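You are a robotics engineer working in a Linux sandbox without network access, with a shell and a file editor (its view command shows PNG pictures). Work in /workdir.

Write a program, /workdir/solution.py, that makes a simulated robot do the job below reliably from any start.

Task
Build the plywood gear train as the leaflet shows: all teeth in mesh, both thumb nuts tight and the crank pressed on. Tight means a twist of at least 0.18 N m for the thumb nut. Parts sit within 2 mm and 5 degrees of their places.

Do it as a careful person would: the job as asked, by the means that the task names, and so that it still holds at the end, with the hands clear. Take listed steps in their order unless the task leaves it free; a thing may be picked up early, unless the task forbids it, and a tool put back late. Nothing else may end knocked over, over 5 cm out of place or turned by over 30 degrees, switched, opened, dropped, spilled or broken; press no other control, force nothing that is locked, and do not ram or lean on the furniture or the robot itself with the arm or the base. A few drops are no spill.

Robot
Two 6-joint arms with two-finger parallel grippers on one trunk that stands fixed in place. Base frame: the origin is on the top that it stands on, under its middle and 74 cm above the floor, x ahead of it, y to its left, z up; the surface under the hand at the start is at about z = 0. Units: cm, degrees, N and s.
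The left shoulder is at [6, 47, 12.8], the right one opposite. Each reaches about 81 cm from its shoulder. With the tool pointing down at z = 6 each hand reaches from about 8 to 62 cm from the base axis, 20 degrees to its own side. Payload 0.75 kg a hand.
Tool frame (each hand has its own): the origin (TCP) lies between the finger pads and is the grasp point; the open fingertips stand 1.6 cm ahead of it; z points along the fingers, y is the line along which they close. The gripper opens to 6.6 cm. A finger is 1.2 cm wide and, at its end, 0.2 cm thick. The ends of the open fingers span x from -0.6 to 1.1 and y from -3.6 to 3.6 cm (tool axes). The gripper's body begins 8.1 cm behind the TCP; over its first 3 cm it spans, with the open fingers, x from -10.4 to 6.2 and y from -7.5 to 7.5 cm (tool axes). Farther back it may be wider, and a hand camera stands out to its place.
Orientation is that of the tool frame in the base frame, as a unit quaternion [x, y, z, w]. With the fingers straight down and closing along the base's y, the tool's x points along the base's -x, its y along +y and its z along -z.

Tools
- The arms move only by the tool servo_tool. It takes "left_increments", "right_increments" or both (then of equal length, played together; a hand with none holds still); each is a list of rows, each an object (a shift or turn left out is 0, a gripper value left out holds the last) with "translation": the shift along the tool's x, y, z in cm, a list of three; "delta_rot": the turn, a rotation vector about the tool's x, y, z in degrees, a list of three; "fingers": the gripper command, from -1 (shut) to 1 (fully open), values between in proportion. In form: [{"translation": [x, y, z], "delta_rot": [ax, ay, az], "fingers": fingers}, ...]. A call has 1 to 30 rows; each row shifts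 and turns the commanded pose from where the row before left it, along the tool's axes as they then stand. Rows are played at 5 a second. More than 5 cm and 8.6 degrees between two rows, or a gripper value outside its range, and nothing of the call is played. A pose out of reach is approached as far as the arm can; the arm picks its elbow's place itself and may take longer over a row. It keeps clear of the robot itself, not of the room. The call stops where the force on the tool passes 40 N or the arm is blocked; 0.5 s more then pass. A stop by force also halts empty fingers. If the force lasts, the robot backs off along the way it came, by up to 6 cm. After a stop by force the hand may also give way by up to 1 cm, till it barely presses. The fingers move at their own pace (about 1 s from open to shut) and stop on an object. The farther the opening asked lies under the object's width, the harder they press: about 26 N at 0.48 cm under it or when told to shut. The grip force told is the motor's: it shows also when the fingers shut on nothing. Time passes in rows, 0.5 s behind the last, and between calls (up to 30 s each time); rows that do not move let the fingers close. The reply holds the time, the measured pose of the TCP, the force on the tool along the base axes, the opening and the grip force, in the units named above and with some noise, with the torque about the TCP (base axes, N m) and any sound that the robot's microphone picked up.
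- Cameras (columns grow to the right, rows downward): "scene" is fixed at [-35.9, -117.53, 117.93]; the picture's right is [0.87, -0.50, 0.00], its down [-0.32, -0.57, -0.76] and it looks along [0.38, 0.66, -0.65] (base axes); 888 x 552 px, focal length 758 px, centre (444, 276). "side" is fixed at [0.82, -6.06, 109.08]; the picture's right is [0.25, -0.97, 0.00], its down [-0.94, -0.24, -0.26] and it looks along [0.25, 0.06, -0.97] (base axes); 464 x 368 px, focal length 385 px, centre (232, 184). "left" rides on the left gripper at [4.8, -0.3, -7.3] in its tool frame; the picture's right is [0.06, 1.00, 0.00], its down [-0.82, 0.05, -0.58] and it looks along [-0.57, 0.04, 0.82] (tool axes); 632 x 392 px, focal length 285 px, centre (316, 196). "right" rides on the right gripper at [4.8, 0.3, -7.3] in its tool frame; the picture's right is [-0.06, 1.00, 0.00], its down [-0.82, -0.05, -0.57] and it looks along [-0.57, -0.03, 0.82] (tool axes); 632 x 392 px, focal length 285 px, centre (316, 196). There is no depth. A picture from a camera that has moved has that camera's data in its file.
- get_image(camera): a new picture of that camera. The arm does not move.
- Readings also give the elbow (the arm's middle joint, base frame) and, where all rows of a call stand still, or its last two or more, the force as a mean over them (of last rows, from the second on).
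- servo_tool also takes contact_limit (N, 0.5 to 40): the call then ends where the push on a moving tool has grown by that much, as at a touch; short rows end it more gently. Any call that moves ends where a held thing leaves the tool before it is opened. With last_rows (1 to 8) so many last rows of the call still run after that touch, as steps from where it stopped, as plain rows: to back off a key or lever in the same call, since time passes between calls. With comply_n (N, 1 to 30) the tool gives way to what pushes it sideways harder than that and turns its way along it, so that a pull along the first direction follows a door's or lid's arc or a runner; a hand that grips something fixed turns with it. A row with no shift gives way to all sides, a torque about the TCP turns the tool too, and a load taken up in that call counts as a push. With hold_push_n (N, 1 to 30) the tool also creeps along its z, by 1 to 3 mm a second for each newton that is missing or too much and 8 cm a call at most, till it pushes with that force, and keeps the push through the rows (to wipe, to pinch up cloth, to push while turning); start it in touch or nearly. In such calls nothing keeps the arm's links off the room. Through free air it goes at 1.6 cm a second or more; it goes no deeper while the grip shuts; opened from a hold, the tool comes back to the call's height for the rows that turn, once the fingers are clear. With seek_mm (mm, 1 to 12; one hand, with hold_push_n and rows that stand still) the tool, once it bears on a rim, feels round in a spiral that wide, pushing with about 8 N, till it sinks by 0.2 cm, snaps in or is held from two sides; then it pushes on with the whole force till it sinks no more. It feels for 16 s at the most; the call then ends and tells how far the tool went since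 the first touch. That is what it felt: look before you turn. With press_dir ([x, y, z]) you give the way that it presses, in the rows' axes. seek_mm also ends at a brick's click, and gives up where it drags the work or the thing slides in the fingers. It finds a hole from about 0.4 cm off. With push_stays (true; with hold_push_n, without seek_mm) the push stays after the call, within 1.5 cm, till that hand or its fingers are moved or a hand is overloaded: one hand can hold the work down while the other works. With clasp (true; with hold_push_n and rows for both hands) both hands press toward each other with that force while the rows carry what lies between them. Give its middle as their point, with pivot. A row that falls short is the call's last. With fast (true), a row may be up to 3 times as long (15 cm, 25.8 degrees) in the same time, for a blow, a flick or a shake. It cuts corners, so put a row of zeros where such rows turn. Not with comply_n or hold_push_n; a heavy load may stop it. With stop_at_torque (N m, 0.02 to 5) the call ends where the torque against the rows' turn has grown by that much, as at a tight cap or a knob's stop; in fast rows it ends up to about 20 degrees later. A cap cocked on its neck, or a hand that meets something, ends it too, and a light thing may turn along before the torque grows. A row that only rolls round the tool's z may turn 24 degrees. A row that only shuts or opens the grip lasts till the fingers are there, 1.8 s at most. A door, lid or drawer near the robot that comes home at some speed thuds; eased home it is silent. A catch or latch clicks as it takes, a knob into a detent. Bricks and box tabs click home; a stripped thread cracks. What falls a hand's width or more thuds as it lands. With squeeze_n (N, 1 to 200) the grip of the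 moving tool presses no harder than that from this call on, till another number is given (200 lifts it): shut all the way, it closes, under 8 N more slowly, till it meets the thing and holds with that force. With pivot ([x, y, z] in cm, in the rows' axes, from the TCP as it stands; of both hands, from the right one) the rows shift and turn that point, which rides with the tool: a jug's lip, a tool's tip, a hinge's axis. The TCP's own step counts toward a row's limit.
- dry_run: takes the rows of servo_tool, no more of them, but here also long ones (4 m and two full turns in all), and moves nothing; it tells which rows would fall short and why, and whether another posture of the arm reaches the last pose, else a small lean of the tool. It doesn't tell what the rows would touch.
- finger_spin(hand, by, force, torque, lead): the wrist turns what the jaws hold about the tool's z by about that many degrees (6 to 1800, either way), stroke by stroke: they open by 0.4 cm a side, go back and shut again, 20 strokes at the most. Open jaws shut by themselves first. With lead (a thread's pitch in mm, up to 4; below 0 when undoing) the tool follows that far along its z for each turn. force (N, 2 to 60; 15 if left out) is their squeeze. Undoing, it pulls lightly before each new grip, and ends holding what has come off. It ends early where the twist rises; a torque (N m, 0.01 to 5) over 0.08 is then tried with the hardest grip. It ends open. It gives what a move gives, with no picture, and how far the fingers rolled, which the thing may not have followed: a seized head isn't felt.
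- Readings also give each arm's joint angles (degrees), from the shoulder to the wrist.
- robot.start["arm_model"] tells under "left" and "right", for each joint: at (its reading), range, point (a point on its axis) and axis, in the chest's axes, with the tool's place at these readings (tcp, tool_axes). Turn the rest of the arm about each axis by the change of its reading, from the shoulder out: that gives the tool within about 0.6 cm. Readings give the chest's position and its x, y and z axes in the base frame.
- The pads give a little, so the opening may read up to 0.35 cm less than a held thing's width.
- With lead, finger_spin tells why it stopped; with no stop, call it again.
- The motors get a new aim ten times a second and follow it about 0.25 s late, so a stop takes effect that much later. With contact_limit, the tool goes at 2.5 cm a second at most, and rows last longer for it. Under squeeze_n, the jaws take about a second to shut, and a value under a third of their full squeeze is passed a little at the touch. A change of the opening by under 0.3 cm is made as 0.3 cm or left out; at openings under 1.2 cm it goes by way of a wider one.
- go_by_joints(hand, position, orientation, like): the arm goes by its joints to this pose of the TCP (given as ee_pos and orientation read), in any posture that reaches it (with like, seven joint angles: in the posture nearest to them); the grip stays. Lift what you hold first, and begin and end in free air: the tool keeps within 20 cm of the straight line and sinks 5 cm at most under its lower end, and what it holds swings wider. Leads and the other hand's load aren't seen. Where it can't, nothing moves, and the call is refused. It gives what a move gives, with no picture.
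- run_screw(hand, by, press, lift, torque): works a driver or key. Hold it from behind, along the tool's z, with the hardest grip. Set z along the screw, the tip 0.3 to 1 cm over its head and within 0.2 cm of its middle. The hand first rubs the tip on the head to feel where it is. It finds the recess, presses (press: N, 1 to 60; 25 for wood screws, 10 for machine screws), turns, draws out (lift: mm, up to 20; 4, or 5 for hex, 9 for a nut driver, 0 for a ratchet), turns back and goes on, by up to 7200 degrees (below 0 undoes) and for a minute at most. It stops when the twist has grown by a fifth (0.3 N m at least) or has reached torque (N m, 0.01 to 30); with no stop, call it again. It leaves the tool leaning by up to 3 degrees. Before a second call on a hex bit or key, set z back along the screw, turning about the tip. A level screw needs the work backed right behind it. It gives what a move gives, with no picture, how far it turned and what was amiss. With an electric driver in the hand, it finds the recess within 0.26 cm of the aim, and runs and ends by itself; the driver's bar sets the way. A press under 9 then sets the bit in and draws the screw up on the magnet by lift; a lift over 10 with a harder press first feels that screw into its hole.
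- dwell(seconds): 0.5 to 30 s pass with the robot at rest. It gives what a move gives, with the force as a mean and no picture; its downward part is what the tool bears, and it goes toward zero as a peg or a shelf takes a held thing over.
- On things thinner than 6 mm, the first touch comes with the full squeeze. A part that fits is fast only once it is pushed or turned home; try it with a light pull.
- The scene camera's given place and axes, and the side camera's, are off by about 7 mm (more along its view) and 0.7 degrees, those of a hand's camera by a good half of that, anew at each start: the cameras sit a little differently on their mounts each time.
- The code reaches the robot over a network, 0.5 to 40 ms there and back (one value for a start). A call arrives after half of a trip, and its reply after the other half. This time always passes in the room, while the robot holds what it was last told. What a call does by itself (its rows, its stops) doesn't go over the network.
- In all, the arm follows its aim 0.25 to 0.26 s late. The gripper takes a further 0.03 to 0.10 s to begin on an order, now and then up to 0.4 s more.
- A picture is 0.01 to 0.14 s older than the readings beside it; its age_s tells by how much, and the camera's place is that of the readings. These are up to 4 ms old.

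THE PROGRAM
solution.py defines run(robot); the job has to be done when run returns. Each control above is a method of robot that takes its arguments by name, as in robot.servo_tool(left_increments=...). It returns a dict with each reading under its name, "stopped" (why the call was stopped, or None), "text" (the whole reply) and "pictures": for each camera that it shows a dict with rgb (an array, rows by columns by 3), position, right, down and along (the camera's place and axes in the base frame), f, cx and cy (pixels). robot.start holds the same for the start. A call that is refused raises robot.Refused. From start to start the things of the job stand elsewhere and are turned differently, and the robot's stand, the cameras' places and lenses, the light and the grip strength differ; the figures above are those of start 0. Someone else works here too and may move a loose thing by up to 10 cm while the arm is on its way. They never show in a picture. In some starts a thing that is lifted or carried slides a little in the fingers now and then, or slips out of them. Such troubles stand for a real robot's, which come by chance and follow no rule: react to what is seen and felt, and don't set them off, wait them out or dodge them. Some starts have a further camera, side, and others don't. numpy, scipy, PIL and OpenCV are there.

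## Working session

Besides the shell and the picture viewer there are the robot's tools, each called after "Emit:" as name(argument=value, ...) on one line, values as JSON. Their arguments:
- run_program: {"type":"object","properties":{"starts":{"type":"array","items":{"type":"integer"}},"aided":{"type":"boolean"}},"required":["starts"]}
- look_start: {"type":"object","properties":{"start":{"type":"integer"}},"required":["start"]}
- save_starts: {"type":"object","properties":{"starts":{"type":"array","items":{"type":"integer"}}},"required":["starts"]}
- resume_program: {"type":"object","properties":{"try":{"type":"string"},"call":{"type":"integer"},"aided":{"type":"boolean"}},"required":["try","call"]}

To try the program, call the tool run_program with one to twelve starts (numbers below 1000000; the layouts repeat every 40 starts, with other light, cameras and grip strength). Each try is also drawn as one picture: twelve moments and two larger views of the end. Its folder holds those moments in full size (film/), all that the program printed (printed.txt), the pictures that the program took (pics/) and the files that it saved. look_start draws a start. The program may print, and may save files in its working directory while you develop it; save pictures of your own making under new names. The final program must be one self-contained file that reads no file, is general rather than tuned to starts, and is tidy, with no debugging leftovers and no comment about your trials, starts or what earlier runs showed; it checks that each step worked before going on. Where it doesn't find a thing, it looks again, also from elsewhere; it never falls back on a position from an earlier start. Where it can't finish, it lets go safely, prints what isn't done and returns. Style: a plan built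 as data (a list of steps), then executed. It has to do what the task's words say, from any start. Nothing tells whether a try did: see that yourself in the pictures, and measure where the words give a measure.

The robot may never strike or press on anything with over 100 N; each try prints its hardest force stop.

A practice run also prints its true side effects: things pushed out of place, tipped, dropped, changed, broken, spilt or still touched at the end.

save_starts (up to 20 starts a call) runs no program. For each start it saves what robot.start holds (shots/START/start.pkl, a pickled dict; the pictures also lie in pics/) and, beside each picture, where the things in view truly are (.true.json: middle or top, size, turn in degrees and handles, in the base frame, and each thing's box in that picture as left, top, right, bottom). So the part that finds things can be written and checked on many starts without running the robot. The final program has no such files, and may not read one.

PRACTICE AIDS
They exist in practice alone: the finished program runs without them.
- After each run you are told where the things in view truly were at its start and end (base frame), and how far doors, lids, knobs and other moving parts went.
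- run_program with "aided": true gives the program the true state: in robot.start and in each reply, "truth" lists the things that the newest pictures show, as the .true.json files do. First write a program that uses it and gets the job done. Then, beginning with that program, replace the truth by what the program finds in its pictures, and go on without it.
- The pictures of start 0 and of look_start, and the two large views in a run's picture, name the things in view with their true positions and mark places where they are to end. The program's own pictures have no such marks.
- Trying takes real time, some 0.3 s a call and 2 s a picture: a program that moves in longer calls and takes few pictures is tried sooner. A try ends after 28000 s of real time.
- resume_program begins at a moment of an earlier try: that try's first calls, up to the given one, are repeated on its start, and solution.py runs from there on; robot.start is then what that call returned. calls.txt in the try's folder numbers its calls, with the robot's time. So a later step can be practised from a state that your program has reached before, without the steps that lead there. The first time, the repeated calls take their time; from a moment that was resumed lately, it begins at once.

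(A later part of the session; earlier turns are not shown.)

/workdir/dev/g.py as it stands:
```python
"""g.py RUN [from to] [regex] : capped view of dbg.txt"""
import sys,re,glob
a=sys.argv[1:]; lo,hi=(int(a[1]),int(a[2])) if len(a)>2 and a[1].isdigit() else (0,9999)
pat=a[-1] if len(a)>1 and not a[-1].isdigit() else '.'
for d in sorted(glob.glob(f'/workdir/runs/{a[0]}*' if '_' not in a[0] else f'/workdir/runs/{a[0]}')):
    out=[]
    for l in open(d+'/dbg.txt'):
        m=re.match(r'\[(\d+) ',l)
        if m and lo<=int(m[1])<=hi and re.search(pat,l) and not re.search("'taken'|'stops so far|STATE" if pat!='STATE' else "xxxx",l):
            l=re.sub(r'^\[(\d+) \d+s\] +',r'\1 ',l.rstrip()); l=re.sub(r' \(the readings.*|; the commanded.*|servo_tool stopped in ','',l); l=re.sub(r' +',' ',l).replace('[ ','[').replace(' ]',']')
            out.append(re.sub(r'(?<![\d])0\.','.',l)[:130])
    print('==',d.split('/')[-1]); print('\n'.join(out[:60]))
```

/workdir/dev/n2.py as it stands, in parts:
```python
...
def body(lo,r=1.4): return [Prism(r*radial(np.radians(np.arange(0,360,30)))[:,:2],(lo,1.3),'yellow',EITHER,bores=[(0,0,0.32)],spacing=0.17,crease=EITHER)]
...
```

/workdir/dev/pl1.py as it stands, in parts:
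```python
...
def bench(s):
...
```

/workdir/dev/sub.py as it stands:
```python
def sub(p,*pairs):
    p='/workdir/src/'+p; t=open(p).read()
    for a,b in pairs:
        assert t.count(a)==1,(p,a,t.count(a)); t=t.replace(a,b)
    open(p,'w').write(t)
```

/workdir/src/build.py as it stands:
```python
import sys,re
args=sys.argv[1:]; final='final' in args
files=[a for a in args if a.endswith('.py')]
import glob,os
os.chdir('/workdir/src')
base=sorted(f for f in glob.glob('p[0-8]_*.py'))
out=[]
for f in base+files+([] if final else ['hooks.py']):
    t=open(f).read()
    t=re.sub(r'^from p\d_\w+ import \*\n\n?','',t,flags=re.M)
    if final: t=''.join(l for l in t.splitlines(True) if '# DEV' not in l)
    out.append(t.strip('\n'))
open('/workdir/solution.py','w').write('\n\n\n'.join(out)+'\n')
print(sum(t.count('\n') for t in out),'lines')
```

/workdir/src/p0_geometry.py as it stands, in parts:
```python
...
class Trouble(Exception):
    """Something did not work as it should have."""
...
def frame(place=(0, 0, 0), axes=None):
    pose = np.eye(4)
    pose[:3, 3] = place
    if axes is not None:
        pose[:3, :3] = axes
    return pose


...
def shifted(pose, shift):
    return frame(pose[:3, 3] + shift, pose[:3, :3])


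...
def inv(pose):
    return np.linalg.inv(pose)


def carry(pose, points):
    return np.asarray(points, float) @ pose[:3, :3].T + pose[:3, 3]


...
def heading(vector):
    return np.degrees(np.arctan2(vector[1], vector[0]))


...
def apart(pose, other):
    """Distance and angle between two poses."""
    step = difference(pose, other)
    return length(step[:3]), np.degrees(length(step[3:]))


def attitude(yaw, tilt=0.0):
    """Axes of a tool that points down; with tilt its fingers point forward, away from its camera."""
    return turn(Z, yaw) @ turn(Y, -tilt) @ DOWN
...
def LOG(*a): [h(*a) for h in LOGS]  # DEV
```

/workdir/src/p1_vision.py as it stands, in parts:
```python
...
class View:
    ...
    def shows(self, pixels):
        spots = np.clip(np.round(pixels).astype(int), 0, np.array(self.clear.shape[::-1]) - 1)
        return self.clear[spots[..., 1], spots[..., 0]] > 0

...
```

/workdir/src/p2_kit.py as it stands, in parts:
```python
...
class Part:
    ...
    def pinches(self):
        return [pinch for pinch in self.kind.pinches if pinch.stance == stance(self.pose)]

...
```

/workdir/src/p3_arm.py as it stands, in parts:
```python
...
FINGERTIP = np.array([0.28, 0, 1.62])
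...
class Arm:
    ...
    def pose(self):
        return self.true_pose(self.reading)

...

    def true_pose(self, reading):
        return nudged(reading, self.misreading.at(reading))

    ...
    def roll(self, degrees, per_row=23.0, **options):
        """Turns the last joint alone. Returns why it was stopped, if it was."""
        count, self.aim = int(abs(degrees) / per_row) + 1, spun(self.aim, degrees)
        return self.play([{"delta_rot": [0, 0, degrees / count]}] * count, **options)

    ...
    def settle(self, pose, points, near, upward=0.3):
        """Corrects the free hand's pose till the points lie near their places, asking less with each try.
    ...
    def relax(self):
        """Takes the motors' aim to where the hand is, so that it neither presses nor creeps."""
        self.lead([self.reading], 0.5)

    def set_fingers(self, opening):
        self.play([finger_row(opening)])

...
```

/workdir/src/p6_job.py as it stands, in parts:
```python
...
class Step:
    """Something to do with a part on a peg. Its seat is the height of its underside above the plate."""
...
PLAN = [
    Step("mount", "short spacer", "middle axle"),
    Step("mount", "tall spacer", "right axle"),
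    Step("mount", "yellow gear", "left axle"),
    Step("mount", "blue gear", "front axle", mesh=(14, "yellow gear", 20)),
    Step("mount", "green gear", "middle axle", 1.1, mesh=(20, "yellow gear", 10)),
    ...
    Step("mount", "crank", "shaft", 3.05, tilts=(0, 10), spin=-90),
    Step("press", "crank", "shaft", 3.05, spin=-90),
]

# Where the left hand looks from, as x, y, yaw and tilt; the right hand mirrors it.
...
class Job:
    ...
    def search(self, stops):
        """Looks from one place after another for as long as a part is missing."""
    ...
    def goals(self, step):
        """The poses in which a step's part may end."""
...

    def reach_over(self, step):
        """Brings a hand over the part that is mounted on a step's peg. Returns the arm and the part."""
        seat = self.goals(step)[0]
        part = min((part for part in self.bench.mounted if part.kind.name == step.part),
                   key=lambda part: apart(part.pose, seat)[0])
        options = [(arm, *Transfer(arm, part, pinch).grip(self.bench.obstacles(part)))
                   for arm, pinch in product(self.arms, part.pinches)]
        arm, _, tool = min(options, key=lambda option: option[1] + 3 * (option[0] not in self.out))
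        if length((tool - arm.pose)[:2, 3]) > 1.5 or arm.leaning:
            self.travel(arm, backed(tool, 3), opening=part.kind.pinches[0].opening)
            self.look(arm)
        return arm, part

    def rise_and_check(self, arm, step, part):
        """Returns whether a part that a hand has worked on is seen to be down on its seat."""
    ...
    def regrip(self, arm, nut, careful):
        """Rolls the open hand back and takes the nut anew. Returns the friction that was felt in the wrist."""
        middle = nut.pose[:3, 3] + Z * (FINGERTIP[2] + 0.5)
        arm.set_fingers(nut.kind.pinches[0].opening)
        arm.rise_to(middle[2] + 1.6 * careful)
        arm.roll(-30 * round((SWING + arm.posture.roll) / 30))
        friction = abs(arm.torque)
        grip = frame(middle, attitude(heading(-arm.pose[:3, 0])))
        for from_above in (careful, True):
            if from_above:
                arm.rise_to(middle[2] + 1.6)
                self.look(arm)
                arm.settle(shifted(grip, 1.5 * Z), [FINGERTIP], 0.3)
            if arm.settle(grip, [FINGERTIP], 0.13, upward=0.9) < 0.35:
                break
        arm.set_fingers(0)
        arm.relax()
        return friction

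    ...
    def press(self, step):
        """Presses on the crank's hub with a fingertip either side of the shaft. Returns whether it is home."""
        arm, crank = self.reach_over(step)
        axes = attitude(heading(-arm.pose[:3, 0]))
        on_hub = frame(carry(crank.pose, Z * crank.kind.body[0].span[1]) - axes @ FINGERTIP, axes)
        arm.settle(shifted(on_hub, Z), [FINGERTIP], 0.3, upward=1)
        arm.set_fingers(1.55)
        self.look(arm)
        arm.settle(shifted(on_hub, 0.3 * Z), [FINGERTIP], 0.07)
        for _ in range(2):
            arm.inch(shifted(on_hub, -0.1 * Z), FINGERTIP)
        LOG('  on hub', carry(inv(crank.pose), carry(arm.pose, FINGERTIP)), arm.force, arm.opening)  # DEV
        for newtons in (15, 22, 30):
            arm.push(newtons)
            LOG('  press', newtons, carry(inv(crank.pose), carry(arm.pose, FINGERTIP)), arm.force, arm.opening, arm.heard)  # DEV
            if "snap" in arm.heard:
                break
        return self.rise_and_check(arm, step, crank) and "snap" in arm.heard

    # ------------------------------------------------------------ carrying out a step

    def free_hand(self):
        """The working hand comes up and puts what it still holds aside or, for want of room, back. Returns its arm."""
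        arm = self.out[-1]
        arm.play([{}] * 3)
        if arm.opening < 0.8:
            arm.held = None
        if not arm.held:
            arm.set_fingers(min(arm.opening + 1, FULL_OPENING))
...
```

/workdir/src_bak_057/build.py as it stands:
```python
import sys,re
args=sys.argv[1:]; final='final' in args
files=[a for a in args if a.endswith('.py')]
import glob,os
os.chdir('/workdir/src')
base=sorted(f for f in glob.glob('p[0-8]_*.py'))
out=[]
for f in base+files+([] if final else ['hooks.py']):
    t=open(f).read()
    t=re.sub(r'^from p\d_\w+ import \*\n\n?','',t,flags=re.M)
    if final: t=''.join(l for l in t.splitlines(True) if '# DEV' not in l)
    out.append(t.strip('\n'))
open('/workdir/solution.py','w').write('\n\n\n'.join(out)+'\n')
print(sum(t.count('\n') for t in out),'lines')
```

```bash
cd /workdir; tail -45 runs/057_start274/calls.txt | cut -c1-170; ls runs/057_start274/pics | tail -24 | tr '\n' ' '; ls runs/057_start274; sed -n '/Kind("crank"/,/^]/p' src/p2_kit.py; sed -n '/def crank_body/,/^$/p' src/p2_kit.py
```

```text
497 756.2 s get_image
498 757.9 s servo_tool
499 758.8 s servo_tool
500 760.3 s servo_tool
501 766.1 s servo_tool
502 766.1 s get_image
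503 768.7 s servo_tool
504 768.7 s get_image
505 770.6 s servo_tool
506 771.5 s servo_tool
507 772.4 s servo_tool
508 773.5 s servo_tool
509 774.7 s servo_tool
510 777.4 s servo_tool
511 777.4 s get_image
512 778.5 s servo_tool
513 778.5 s get_image
514 779.5 s servo_tool
515 780.4 s servo_tool
516 782.3 s servo_tool
517 782.3 s get_image
518 783.3 s servo_tool
519 784.2 s servo_tool
520 785.1 s servo_tool
521 786.4 s servo_tool
522 786.4 s get_image
523 787.5 s servo_tool
524 788.4 s servo_tool
525 789.5 s servo_tool
526 789.5 s get_image
527 790.5 s servo_tool
528 791.5 s servo_tool
529 792.4 s servo_tool
530 793.3 s servo_tool
531 794.2 s servo_tool
532 796.8 s servo_tool
533 799.3 s servo_tool
534 800.6 s servo_tool
535 800.6 s get_image
536 801.9 s servo_tool
537 802.8 s servo_tool
538 803.5 s servo_tool
539 804.4 s servo_tool
540 805.7 s servo_tool
541 810.7 s servo_tool
539_right.json 539_right.png 541_right.json 541_right.png 543_right.json 543_right.png 548_right.json 548_right.png 553_right.json 553_right.png 555_right.json 555_right.png 562_right.json 562_right.png 564_right.json 564_right.png 568_right.json 568_right.png 573_right.json 573_right.png 577_right.json 577_right.png 587_right.json 587_right.png calls.txt
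film
film.png
pics
printed.txt
solution.py
    Kind("crank", crank_body(), [("orange", (0, 0, 0.6)), ("orange", (-0.8, 0, 0.6)), ("burnt", (1.9, 0, 0.2)),
                                 ("burnt", (3.1, 0, 0.2)), ("knob", (2.7, 0, 2.7)), ("knob", (2.7, 0, 1.9))], 3.5,
         [*(Pinch(2.4, (0.2, 1.2), (yaw + skew,), cost=abs(skew) / 6) for yaw in (0, 180) for skew in (0, -18, 18)),
          *fallen(4.7, 0.2, (0, 180), (1.15, 0, 1.05)), *fallen(1.2, 0.2, (90, 270), (0, 0, 0.6)),
          *(Pinch(4.7, (2.25, 3), (yaw,), (1.15, 0, 0), stance=-1) for yaw in (90, 270))],
         360, (on_its_side(1.2, -8), on_its_side(1.2, 188), UPRIGHT), (frame((0, 0, 1.62), turn(Y, 208)),)),
)}


@dataclass(eq=False)
class Part:
    kind: Kind
    pose: np.ndarray
    trust: float = 0.0

    @property
    def solids(self):
        return placed(self.kind.body, self.pose)

    @property
    def upright(self):
        return stance(self.pose) == 1

    @property
    def lean(self):
        """The motion that has tipped it out of its level pose, if it is clearly propped up."""
        level = levelled(self.pose)
        return self.pose @ inv(level) if apart(self.pose, level)[1] > 6 else np.eye(4)

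    @property
    def floor(self):
        """The height of what it lies on."""
        return carry(self.lean @ levelled(self.pose), self.kind.points)[:, 2].min()

    @property
    def pinches(self):
        return [pinch for pinch in self.kind.pinches if pinch.stance == stance(self.pose)]

    def lies_like(self, other):
        return apart(self.pose, other.pose)[0] < 2 and angle_between(self.pose[:3, 2], other.pose[:3, 2]) < 30

    def hold_in(self, tool, pinch):
        """Its pose in a hand that takes it. Upside down, it counts as having its x along the fingers' closing line."""
        hold = inv(tool) @ self.lean @ levelled(self.pose)
        hold = shifted(hold, -Y * carry(hold, pinch.at)[1]) @ (self.kind.end_for_end if pinch.flips else UPRIGHT)
        spins = np.arange(0, 180, self.kind.period) if pinch.stance < 0 else (0,)
        return max((spun(hold, spin) for spin in spins), key=lambda other: abs(other[1, 0]))
def crank_body():
    return [rod(1.2, 0, 1.2, "orange", bore=0.61),
            Prism([(0.9, 0.8), (0.9, -0.8), *half_round(2.7, 0, 0.8, 0)], (0, 0.6), EITHER, "burnt", spacing=0.15),
            rod(0.49, 0.6, 1.17, "knob", at=(2.7, 0)),
            Lathe([(0.49, 1.17), (0.8, 1.7), (0.8, 2.77), (0.6, 2.98)], "knob", at=(2.7, 0))]
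```

```bash
cd /workdir; python - <<'E'
from PIL import Image, ImageDraw
ids=[564,568,573,577,587]
ims=[Image.open(f'runs/057_start274/pics/{i}_right.png').crop((150,60,480,330)) for i in ids]
import glob
f=sorted(glob.glob('runs/057_start274/film/*')); print(f[-4:])
M=Image.new('RGB',(990,540))
for k,(i,im) in enumerate(zip(ids,ims)):
    ImageDraw.Draw(im).text((3,3),str(i),fill='red'); M.paste(im,(k%3*330,k//3*270))
M.save('tmp/m.png')
E
python - <<'E'
import re,glob,numpy as np
# seen spin of the crank at accept and after the press, dev runs
rows=[]
for d in sorted(glob.glob('/workdir/runs/05[0-6]_start*')+glob.glob('/workdir/runs/04[348]_start*')):
    step='';a=[];b=[]
    try: L=open(d+'/dbg.txt')
    except: continue
    for l in L:
        m=re.match(r'\[(\d+) \d+s\] +(.*)',l)
        if not m: continue
        c,t=m.groups()
        if t.startswith('STATE'): step=t
        if t.startswith('inspect') and 'crank' in step and float(t.split()[2])>.6: (b if ' press ' in step else a).append(float(re.search(r'\[(.*)\]',t)[1].split()[-1]))
    if a and b: rows.append((a[-1],b[-1]))
R=np.array(rows); print(len(R),'accept',R[:,0].mean(),R[:,0].std(),abs(R[:,0]).max(),'press change',R[:,1].mean(),R[:,1].std(),abs(R[:,1]).max(),'sum',np.sort(abs(R.sum(1)))[-8:])
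E
```

```text
['runs/057_start274/film/08_460s.png', 'runs/057_start274/film/09_639s.png', 'runs/057_start274/film/10_717s.png', 'runs/057_start274/film/11_811s.png']
94 accept 0.1727659574468085 0.4197476553362192 1.84 press change 0.031914893617021274 0.4744230013882815 1.61 sum [1.21 1.21 1.24 1.43 1.45 1.58 1.6  1.75]
```

View /workdir/tmp/m.png

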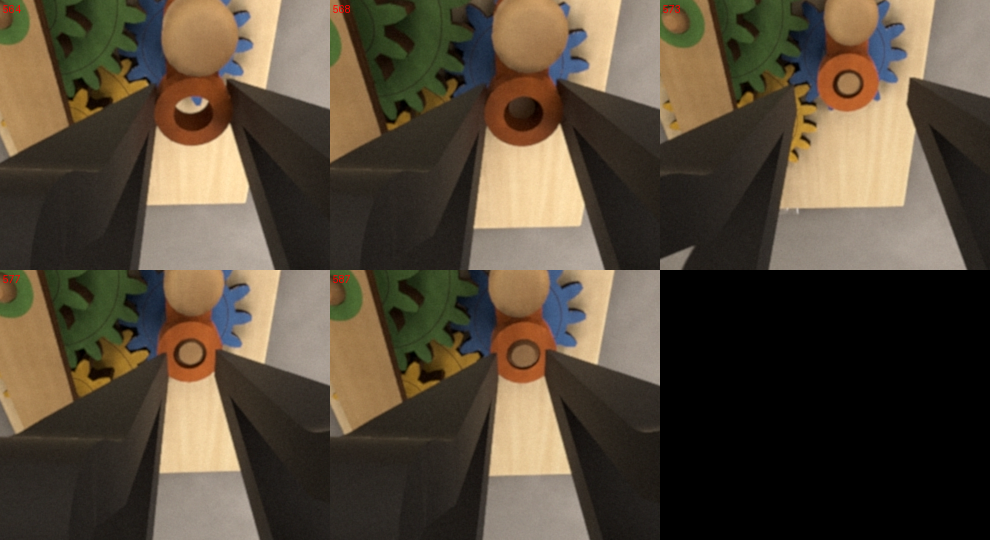

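```bash
cd /workdir/dev; python - <<'E'
from sub import sub
sub('p3_arm.py',
('''    def true_pose(self, reading):''','''    def upright_at(self, point):
        """The pose in which the hand, rolled as it is, points straight down at a point."""
        return frame(point, attitude(heading(-self.pose[:3, 0])))

    def true_pose(self, reading):'''))
sub('p6_job.py',
('''    Step("press", "crank", "shaft", 3.05, spin=-90),
''','''    Step("press", "crank", "shaft", 3.05, spin=-90),
    Step("straighten", "crank", "shaft", 3.05, spin=-90),
'''),
('''    def reach_over(self, step):
        """Brings a hand over the part that is mounted on a step's peg. Returns the arm and the part."""
        seat = self.goals(step)[0]
        part = min((part for part in self.bench.mounted if part.kind.name == step.part),
                   key=lambda part: apart(part.pose, seat)[0])
''','''    def mounted_for(self, step):
        """The part that is mounted on a step's peg."""
        return min((part for part in self.bench.mounted if part.kind.name == step.part),
                   key=lambda part: apart(part.pose, self.goals(step)[0])[0])

    def reach_over(self, step):
        """Brings a hand over the part that is mounted on a step's peg. Returns the arm and the part."""
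        part = self.mounted_for(step)
'''),
('''        grip = frame(middle, attitude(heading(-arm.pose[:3, 0])))
''','''        grip = arm.upright_at(middle)
'''),
('''        axes = attitude(heading(-arm.pose[:3, 0]))
        on_hub = frame(carry(crank.pose, Z * crank.kind.body[0].span[1]) - axes @ FINGERTIP, axes)
''','''        on_hub = arm.upright_at(carry(crank.pose, Z * crank.kind.body[0].span[1])) @ frame(-FINGERTIP)
'''),
('''    # ------------------------------------------------------------ carrying out a step
''','''    def straighten(self, step):
        """Turns the crank by its hub to face as the leaflet shows. Returns whether it was last seen to face so."""
        askew = heading(inv(self.goals(step)[0])[:3, :3] @ self.mounted_for(step).pose[:3, 0])
        LOG('  askew', round(askew, 1))  # DEV
        if abs(askew) < 2.2:
            return True
        arm, crank = self.reach_over(step)
        grip, opening = arm.upright_at(carry(crank.pose, Z * (FINGERTIP[2] + 0.5))), crank.pinches[0].opening
        arm.set_fingers(opening)
        arm.settle(shifted(grip, 1.5 * Z), [FINGERTIP], 0.3)
        arm.settle(grip, [FINGERTIP], 0.1, upward=0.6)
        arm.set_fingers(0)
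        arm.relax()
        arm.roll(askew, 2.5)
        LOG('  turned', arm.opening, arm.torque, arm.force)  # DEV
        arm.set_fingers(opening)
        if not self.rise_and_check(arm, step, crank):
            raise Trouble(f"the {step.part} has come up off its seat")
        return False

    # ------------------------------------------------------------ carrying out a step
'''))
E
cd ..; cat src/x_res.py; grep -n "def heading" -A3 src/p0_geometry.py; for s in 260 263 273 267; do grep -h "STATE.*mount the crank" runs/053_start$s/dbg.txt | tail -2; grep -h "transfer crank" runs/053_start$s/dbg.txt | tail -1; done
```

```text
def run(robot):
    job = resumed(robot, '048_start34', 326)
    try:
        for step in PLAN[10:]:
            job.perform(step)
    except Exception as trouble:
        LOG(__import__('traceback').format_exc()); print('stopped', trouble)
    job.withdraw()
97:def heading(vector):
98-    return np.degrees(np.arctan2(vector[1], vector[0]))
99-
100-
[461 672s] STATE 461 mount mount the crank on the shaft
[470 686s] STATE 470 place mount the crank on the shaft
[461 672s] transfer crank 1 [14.1 -3.2  0. ] right 0 2.4 3.6 True
[463 707s] STATE 463 mount mount the crank on the shaft
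[469 717s] STATE 469 place mount the crank on the shaft
[463 707s] transfer crank 1 [13.8  3.   0. ] left 0 2.4 3.3 True
[474 720s] STATE 474 mount mount the crank on the shaft
[482 734s] STATE 482 place mount the crank on the shaft
[474 720s] transfer crank 1 [ 13.9 -12.1   0. ] right 0 2.4 3.9 True
[452 715s] STATE 452 mount mount the crank on the shaft
[460 728s] STATE 460 place mount the crank on the shaft
[452 715s] transfer crank 1 [14.1  3.4  0. ] left 0 2.4 3.3 True
```

```bash
cd /workdir/dev; python - <<'E'
from sub import sub
sub('p6_job.py',
('''        if not self.rise_and_check(arm, step, crank):
            raise Trouble(f"the {step.part} has come up off its seat")
        return False
''','''        self.rise_and_check(arm, step, crank)
        return False
'''))
E
cd ..; cat > src/x_skew.py <<'E'
_survey = Job.survey
def _survey2(self):
    _survey(self)
    off = (4, -5, 8, -8, 3, -3)[int(abs(self.robot.start['left_ee_pos'][0]) * 100) % 6]
    for step in PLAN[-3:-1]: step.spin += off
    print('crank offset', off)
Job.survey = _survey2
E
python src/build.py x_skew.py; rm -rf src_bak_058; cp -r src src_bak_058
```

```text
2065 lines
```

Emit:
run_program(starts=[274,223,278,281,284,275])

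```text
start 274: the program ran to its end; ended at 734 s after 522 calls; force stops 0; side effects: none; picture: runs/058_start274/film.png
truly, at the start (base frame, cm): short spacer middle [12.9, 18.4, 0.6], turned -155.0 degrees; tall spacer middle [17.5, 33.9, 1.1], turned -5.0 degrees; black pillar middle [17.3, -16.9, 2.1], turned -71.0 degrees; black pillar middle [47.3, -5.9, 2.1], turned -107.0 degrees; blue gear middle [10.5, 27.4, 2.2], turned 110.0 degrees; yellow gear middle [30.4, 24.7, 0.9], turned -86.0 degrees; green gear middle [43.5, 27.8, 0.9], turned 126.0 degrees; red gear middle [19.4, -35.6, 0.9], turned -105.0 degrees; gear bridge middle [40.1, -11.8, 1.7], turned -95.0 degrees; thumb nut middle [25.8, -19.7, 0.7], turned -143.0 degrees; thumb nut middle [2.2, -31.5, 0.7], turned -34.0 degrees; orange crank middle [46.5, -20.9, 1.0], turned -166.0 degrees; bridge rest middle [40.1, -11.8, 0.7], turned -95.0 degrees; leaflet middle [62.9, -1.8, 13.3], turned -96.0 degrees
truly, at the end (base frame, cm): black pillar middle [30.0, -11.2, 3.9], turned -45.0 degrees; black pillar middle [30.1, 11.2, 3.9], turned -60.0 degrees; blue gear middle [24.1, 2.1, 4.0], turned 105.0 degrees; yellow gear middle [30.0, 5.5, 2.7], turned -120.0 degrees; green gear middle [30.0, -0.5, 3.8], turned 113.0 degrees; red gear middle [30.0, -6.1, 4.9], turned -111.0 degrees; gear bridge middle [30.0, 0.0, 6.2], turned -90.0 degrees; thumb nut middle [30.0, 11.2, 7.2], turned -140.0 degrees; thumb nut middle [30.0, -11.2, 7.2], turned -57.0 degrees; orange crank middle [24.1, 1.0, 6.3], turned -91.0 degrees; bridge rest middle [40.0, -11.8, 0.7], turned -95.0 degrees
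crank offset -5
0 troubles

start 223: the program ran to its end; ended at 760 s after 494 calls; force stops 0; side effects: none; picture: runs/058_start223/film.png
truly, at the start (base frame, cm): short spacer middle [45.7, 3.8, 0.6], turned 93.0 degrees; tall spacer middle [41.9, 34.5, 1.1], turned 83.0 degrees; black pillar middle [26.5, -41.9, 2.1], turned -37.0 degrees; black pillar middle [37.7, -19.0, 2.1], turned 175.0 degrees; blue gear middle [52.4, 27.7, 2.2], turned -129.0 degrees; yellow gear middle [9.1, 14.0, 0.9], turned 152.0 degrees; green gear middle [22.7, 37.4, 0.9], turned 120.0 degrees; red gear middle [25.9, -16.0, 0.9], turned 51.0 degrees; gear bridge middle [50.9, 4.6, 1.7], turned -88.0 degrees; thumb nut middle [12.9, -22.3, 0.7], turned 85.0 degrees; thumb nut middle [15.8, -27.0, 0.7], turned 95.0 degrees; orange crank middle [12.8, 3.6, 1.0], turned -42.0 degrees; bridge rest middle [50.9, 4.6, 0.7], turned -88.0 degrees; leaflet middle [69.3, 9.0, 13.3], turned -89.0 degrees
truly, at the end (base frame, cm): tall spacer middle [35.0, -1.1, 2.9], turned 59.0 degrees; black pillar middle [35.0, -6.2, 3.9], turned 35.0 degrees; black pillar middle [35.1, 16.2, 3.9], turned 173.0 degrees; blue gear middle [29.1, 7.1, 4.0], turned -131.0 degrees; yellow gear middle [35.0, 10.5, 2.7], turned 154.0 degrees; green gear middle [35.0, 4.5, 3.8], turned 120.0 degrees; red gear middle [35.0, -1.1, 4.9], turned 64.0 degrees; gear bridge middle [35.0, 4.9, 6.2], turned -90.0 degrees; thumb nut middle [35.0, 16.2, 7.2], turned 89.0 degrees; thumb nut middle [35.0, -6.2, 7.2], turned 116.0 degrees; orange crank middle [29.1, 5.9, 6.3], turned -90.0 degrees
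crank offset -8
0 troubles

start 278: the program ran to its end; ended at 736 s after 514 calls; force stops 0; side effects: none; picture: runs/058_start278/film.png
truly, at the start (base frame, cm): short spacer middle [40.1, 37.5, 0.6], turned -101.0 degrees; tall spacer middle [21.9, 22.6, 1.1], turned 105.0 degrees; black pillar middle [30.3, -11.7, 2.1], turned -170.0 degrees; black pillar middle [15.0, -13.5, 2.1], turned 178.0 degrees; blue gear middle [15.8, 25.3, 2.2], turned -175.0 degrees; yellow gear middle [36.2, 25.5, 0.9], turned 28.0 degrees; green gear middle [30.9, 45.2, 0.9], turned 8.0 degrees; red gear middle [23.9, -20.5, 0.9], turned 147.0 degrees; gear bridge middle [36.4, -0.6, 1.7], turned -93.0 degrees; thumb nut middle [8.8, 8.7, 0.7], turned -149.0 degrees; thumb nut middle [35.4, -20.6, 0.7], turned -18.0 degrees; orange crank middle [9.9, -20.8, 1.0], turned -63.0 degrees
truly, at the end (base frame, cm): short spacer middle [25.0, 4.5, 2.4], turned -150.0 degrees; tall spacer middle [25.0, -1.1, 2.9], turned 107.0 degrees; black pillar middle [25.0, 16.2, 3.9], turned 155.0 degrees; black pillar middle [25.0, -6.2, 3.9], turned -152.0 degrees; blue gear middle [19.1, 7.1, 4.0], turned -174.0 degrees; yellow gear middle [25.0, 10.5, 2.7], turned 22.0 degrees; green gear middle [25.0, 4.5, 3.8], turned -12.0 degrees; red gear middle [25.0, -1.1, 4.9], turned 158.0 degrees; gear bridge middle [25.0, 5.0, 6.2], turned -90.0 degrees; thumb nut middle [25.0, 16.2, 7.2], turned 167.0 degrees; thumb nut middle [25.0, -6.2, 7.2], turned 12.0 degrees; orange crank middle [19.1, 6.0, 6.3], turned -91.0 degrees
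crank offset -5
1 troubles

start 281: the program ran to its end; ended at 763 s after 492 calls; force stops 0; side effects: none; picture: runs/058_start281/film.png
truly, at the start (base frame, cm): short spacer middle [20.9, 10.5, 0.6], turned 145.0 degrees; tall spacer middle [31.6, 35.8, 1.1], turned -173.0 degrees; black pillar middle [41.6, -38.2, 2.1], turned 44.0 degrees; black pillar middle [35.1, -38.2, 2.1], turned 46.0 degrees; blue gear middle [38.6, 32.8, 2.2], turned -124.0 degrees; yellow gear middle [45.4, 49.6, 0.9], turned 146.0 degrees; green gear middle [20.3, 33.6, 0.9], turned -23.0 degrees; red gear middle [28.7, -24.9, 0.9], turned 48.0 degrees; gear bridge middle [47.1, 11.7, 1.7], turned -67.0 degrees; thumb nut middle [37.3, -22.4, 0.7], turned 175.0 degrees; thumb nut middle [19.0, -42.2, 0.7], turned 152.0 degrees; orange crank middle [46.1, -6.6, 1.0], turned 116.0 degrees; bridge rest middle [47.1, 11.7, 0.7], turned -67.0 degrees; leaflet middle [65.7, -2.1, 13.3], turned -92.0 degrees
truly, at the end (base frame, cm): short spacer middle [35.0, 4.5, 2.4], turned 145.0 degrees; tall spacer middle [35.0, -1.1, 2.9], turned 161.0 degrees; black pillar middle [35.0, -6.2, 3.9], turned 128.0 degrees; black pillar middle [35.0, 16.2, 3.9], turned 60.0 degrees; blue gear middle [29.1, 7.1, 4.0], turned -128.0 degrees; yellow gear middle [35.0, 10.5, 2.7], turned 131.0 degrees; green gear middle [35.0, 4.5, 3.8], turned -31.0 degrees; red gear middle [35.0, -1.1, 4.9], turned 66.0 degrees; gear bridge middle [35.0, 5.0, 6.2], turned -90.0 degrees; thumb nut middle [35.0, 16.2, 7.2], turned -156.0 degrees; thumb nut middle [35.0, -6.2, 7.2], turned -118.0 degrees; orange crank middle [29.1, 5.9, 6.3], turned -89.0 degrees
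crank offset 3
0 troubles

start 284: the program ran to its end; ended at 712 s after 461 calls; force stops 0; side effects: none; picture: runs/058_start284/film.png
truly, at the start (base frame, cm): short spacer middle [14.7, 2.7, 0.6], turned 139.0 degrees; tall spacer middle [11.4, 18.1, 1.1], turned 50.0 degrees; black pillar middle [26.3, -8.9, 2.1], turned 82.0 degrees; black pillar middle [4.1, -27.5, 2.1], turned 56.0 degrees; blue gear middle [47.6, 28.6, 2.2], turned 51.0 degrees; yellow gear middle [38.4, 44.1, 0.9], turned 145.0 degrees; green gear middle [4.6, 26.7, 0.9], turned -104.0 degrees; red gear middle [44.1, -14.7, 0.9], turned 127.0 degrees; gear bridge middle [41.6, 5.5, 1.7], turned -94.0 degrees; thumb nut middle [22.9, -16.6, 0.7], turned -26.0 degrees; thumb nut middle [28.7, -35.3, 0.7], turned -142.0 degrees; orange crank middle [13.4, -3.5, 1.0], turned 158.0 degrees; bridge rest middle [41.6, 5.5, 0.7], turned -94.0 degrees; leaflet middle [65.0, 3.4, 13.3], turned -87.0 degrees
truly, at the end (base frame, cm): short spacer middle [30.0, 9.5, 2.4], turned 139.0 degrees; tall spacer middle [30.0, 3.9, 2.9], turned 38.0 degrees; black pillar middle [30.0, 21.2, 3.9], turned 93.0 degrees; black pillar middle [30.0, -1.2, 3.9], turned 56.0 degrees; blue gear middle [24.1, 12.1, 4.0], turned 45.0 degrees; yellow gear middle [30.0, 15.5, 2.7], turned 134.0 degrees; green gear middle [30.0, 9.5, 3.8], turned -102.0 degrees; red gear middle [30.0, 3.9, 4.9], turned 147.0 degrees; gear bridge middle [30.0, 10.0, 6.2], turned -90.0 degrees; thumb nut middle [30.0, 21.2, 7.2], turned 8.0 degrees; thumb nut middle [30.0, -1.2, 7.2], turned -122.0 degrees; orange crank middle [24.1, 11.0, 6.3], turned -89.0 degrees
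crank offset 8
0 troubles

start 275: the program ran to its end; ended at 834 s after 575 calls; force stops 0; side effects: none; picture: runs/058_start275/film.png
truly, at the start (base frame, cm): short spacer middle [31.9, 14.5, 0.6], turned 132.0 degrees; tall spacer middle [19.3, 11.4, 1.1], turned -50.0 degrees; black pillar middle [35.0, -30.3, 2.1], turned -145.0 degrees; black pillar middle [30.3, -23.5, 2.1], turned -110.0 degrees; blue gear middle [54.3, 35.7, 2.2], turned 24.0 degrees; yellow gear middle [20.4, 29.0, 0.9], turned 89.0 degrees; green gear middle [43.0, 20.2, 0.9], turned -46.0 degrees; red gear middle [44.5, -40.0, 0.9], turned -106.0 degrees; gear bridge middle [44.3, -9.4, 1.7], turned -91.0 degrees; thumb nut middle [24.4, -28.7, 0.7], turned 119.0 degrees; thumb nut middle [18.9, -50.7, 0.7], turned -97.0 degrees; orange crank middle [24.2, -37.8, 1.0], turned -5.0 degrees; bridge rest middle [44.3, -9.4, 0.7], turned -91.0 degrees; leaflet middle [64.6, -7.5, 13.3], turned -90.0 degrees
truly, at the end (base frame, cm): short spacer middle [35.0, -5.5, 2.4], turned 78.0 degrees; tall spacer middle [35.0, -11.1, 2.9], turned -38.0 degrees; black pillar middle [35.0, -16.2, 3.9], turned -109.0 degrees; black pillar middle [35.0, 6.1, 3.9], turned -99.0 degrees; blue gear middle [29.1, -2.9, 4.0], turned 25.0 degrees; yellow gear middle [35.0, 0.5, 2.7], turned 60.0 degrees; green gear middle [35.0, -5.5, 3.8], turned -48.0 degrees; red gear middle [35.0, -11.1, 4.9], turned -83.0 degrees; gear bridge middle [35.0, -5.1, 6.2], turned -90.0 degrees; thumb nut middle [35.0, 6.2, 7.2], turned 131.0 degrees; thumb nut middle [35.0, -16.2, 7.2], turned -29.0 degrees; orange crank middle [24.2, -37.8, 1.0], turned -5.0 degrees
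crank offset 4
Stopped, because the hand did not get hold of the crank. Not done: mount the crank on the shaft; press the crank on the shaft; straighten the crank on the shaft
9 troubles
```

```bash
cd /workdir; ls; python dev/g.py 058_start275 430 575 'transfer|settle|closed|TROUBLE|refit|REACH' | cut -c1-220 | head -80
```

```text
dev
pics
runs
shots
solution.py
src
src_bak_018
src_bak_023
src_bak_027
src_bak_028
src_bak_030
src_bak_031
src_bak_037
src_bak_038
src_bak_044
src_bak_046
src_bak_048
src_bak_050
src_bak_051
src_bak_052
src_bak_053
src_bak_054
src_bak_056
src_bak_057
src_bak_058
start0
tmp
== 058_start275
430 REACH w 1 (row 1: the arm would meet the robot's body; short by .3 cm and 1.0 degrees)
430 settle .685 [-.24 -.4 .84 -.13 .28 -.86]
431 REACH w 1 (row 1: the arm would meet the robot's body; short by .3 cm and .0 degrees)
431 settle .684 [-.25 -.4 .83 -.12 .28 -.86]
432 REACH w 1 (row 1: the arm would meet the robot's body; short by .5 cm and 1.0 degrees)
432 settle .687 [-.27 -.4 .82 -.12 .28 -.86]
433 REACH w 2 (row 2: the arm would meet the robot's body; short by .8 cm and 1.0 degrees)
433 settle .686 [-.28 -.4 .81 -.12 .28 -.86]
434 REACH w 2 (row 2: the arm would meet the robot's body; short by .8 cm and 1.0 degrees)
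434 settle .679 [-.28 -.4 .79 -.12 .28 -.86]
435 REACH w 2 (row 2: the arm would meet the robot's body; short by .8 cm and 1.0 degrees)
435 closed 6.15 4.7
436 TROUBLE the hand did not get hold of the crank
443 transfer crank 0 [23.3 -35.9 .9] right -22 4.7 16.3 False
445 refit 0 154 .83 [-.18 -.09 .24 2.8 -.73 -.37] [23.12 -35.95 1.17]
446 REACH w 5 (row 5: the arm would meet the robot's body; short by 1.0 cm and .0 degrees)
447 refit 0 142 .91 [-. -.05 -. -1.75 .26 .8] [23.11 -36. 1.17]
447 settle .693 [.02 -.39 .95 -.23 .11 -1.1]
448 REACH w 2 (row 2: the arm would meet the robot's body; short by .9 cm and 1.0 degrees)
448 settle .684 [. -.39 .93 -.23 .27 -1.07]
449 REACH w 1 (row 1: the arm would meet the robot's body; short by .3 cm and .0 degrees)
449 settle .674 [-.02 -.38 .92 -.23 .27 -1.07]
450 REACH w 1 (row 1: the arm would meet the robot's body; short by .5 cm and 1.0 degrees)
450 settle .662 [-.02 -.38 .9 -.24 .09 -1.01]
451 REACH w 2 (row 2: the arm would meet the robot's body; short by .9 cm and 1.0 degrees)
451 settle .649 [-.04 -.37 .88 -.31 .16 -.93]
452 REACH w 1 (row 1: the arm would meet the robot's body; short by .4 cm and 1.0 degrees)
452 settle .645 [-.05 -.37 .87 -.24 .22 -.83]
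453 REACH w 1 (row 1: the arm would meet the robot's body; short by .5 cm and 1.0 degrees)
453 settle .641 [-.07 -.37 .86 -.24 .25 -.98]
454 REACH w 1 (row 1: the arm would meet the robot's body; short by .4 cm and 1.0 degrees)
454 closed 6.15 4.7
455 TROUBLE the hand did not get hold of the crank
462 transfer crank 0 [23.2 -35.9 .9] right -22 4.7 19.7 False
464 refit 0 155 .85 [-.09 -.04 .23 2.63 -.67 -.67] [23.13 -35.95 1.16]
465 REACH w 5 (row 5: the arm would meet the robot's body; short by 1.0 cm and .0 degrees)
466 refit 0 143 .9 [-.03 -.06 -.03 -1.78 .47 .89] [23.11 -36.01 1.14]
466 settle .74 [.02 -.42 1. -.34 .08 -1.35]
467 REACH w 2 (row 2: the arm would meet the robot's body; short by 1.0 cm and 1.0 degrees)
467 settle .621 [-.07 -.36 .84 -.21 .1 -1.09]
468 REACH w 2 (row 2: the arm would meet the robot's body; short by .8 cm and 1.0 degrees)
468 settle .614 [-.09 -.36 .82 -.21 .1 -1.09]
469 REACH w 1 (row 1: the arm would meet the robot's body; short by .5 cm and 1.0 degrees)
469 settle .615 [-.1 -.36 .82 -.21 .1 -1.09]
470 REACH w 1 (row 1: the arm would meet the robot's body; short by .5 cm and 1.0 degrees)
470 settle .612 [-.11 -.35 .81 -.21 .1 -1.09]
471 REACH w 1 (row 1: the arm would meet the robot's body; short by .5 cm and 1.0 degrees)
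471 settle .615 [-.12 -.36 .8 -.21 .1 -1.09]
472 REACH w 1 (row 1: the arm would meet the robot's body; short by .4 cm and 1.0 degrees)
472 settle .614 [-.13 -.37 .79 -.2 .26 -1.06]
473 REACH w 1 (row 1: the arm would meet the robot's body; short by .3 cm and .0 degrees)
473 closed 6.15 4.7
474 TROUBLE the hand did not get hold of the crank
481 transfer crank 0 [23.2 -35.9 1.] right -22 4.7 22.7 False
483 refit 0 160 .89 [-.09 -.08 .2 2.8 -.76 -.73] [23.13 -35.95 1.16]
484 REACH w 5 (row 5: the arm would meet the robot's body; short by 1.0 cm and .0 degrees)
485 refit 0 141 .89 [-.03 -.02 -.02 -1.92 .39 1.19] [23.1 -35.97 1.14]
485 settle .772 [-.08 -.48 1. -.14 .05 -1.43]
486 REACH w 2 (row 2: the arm would meet the robot's body; short by 1.0 cm and 1.0 degrees)
486 settle .646 [-.13 -.4 .82 -.21 .1 -1.25]
```

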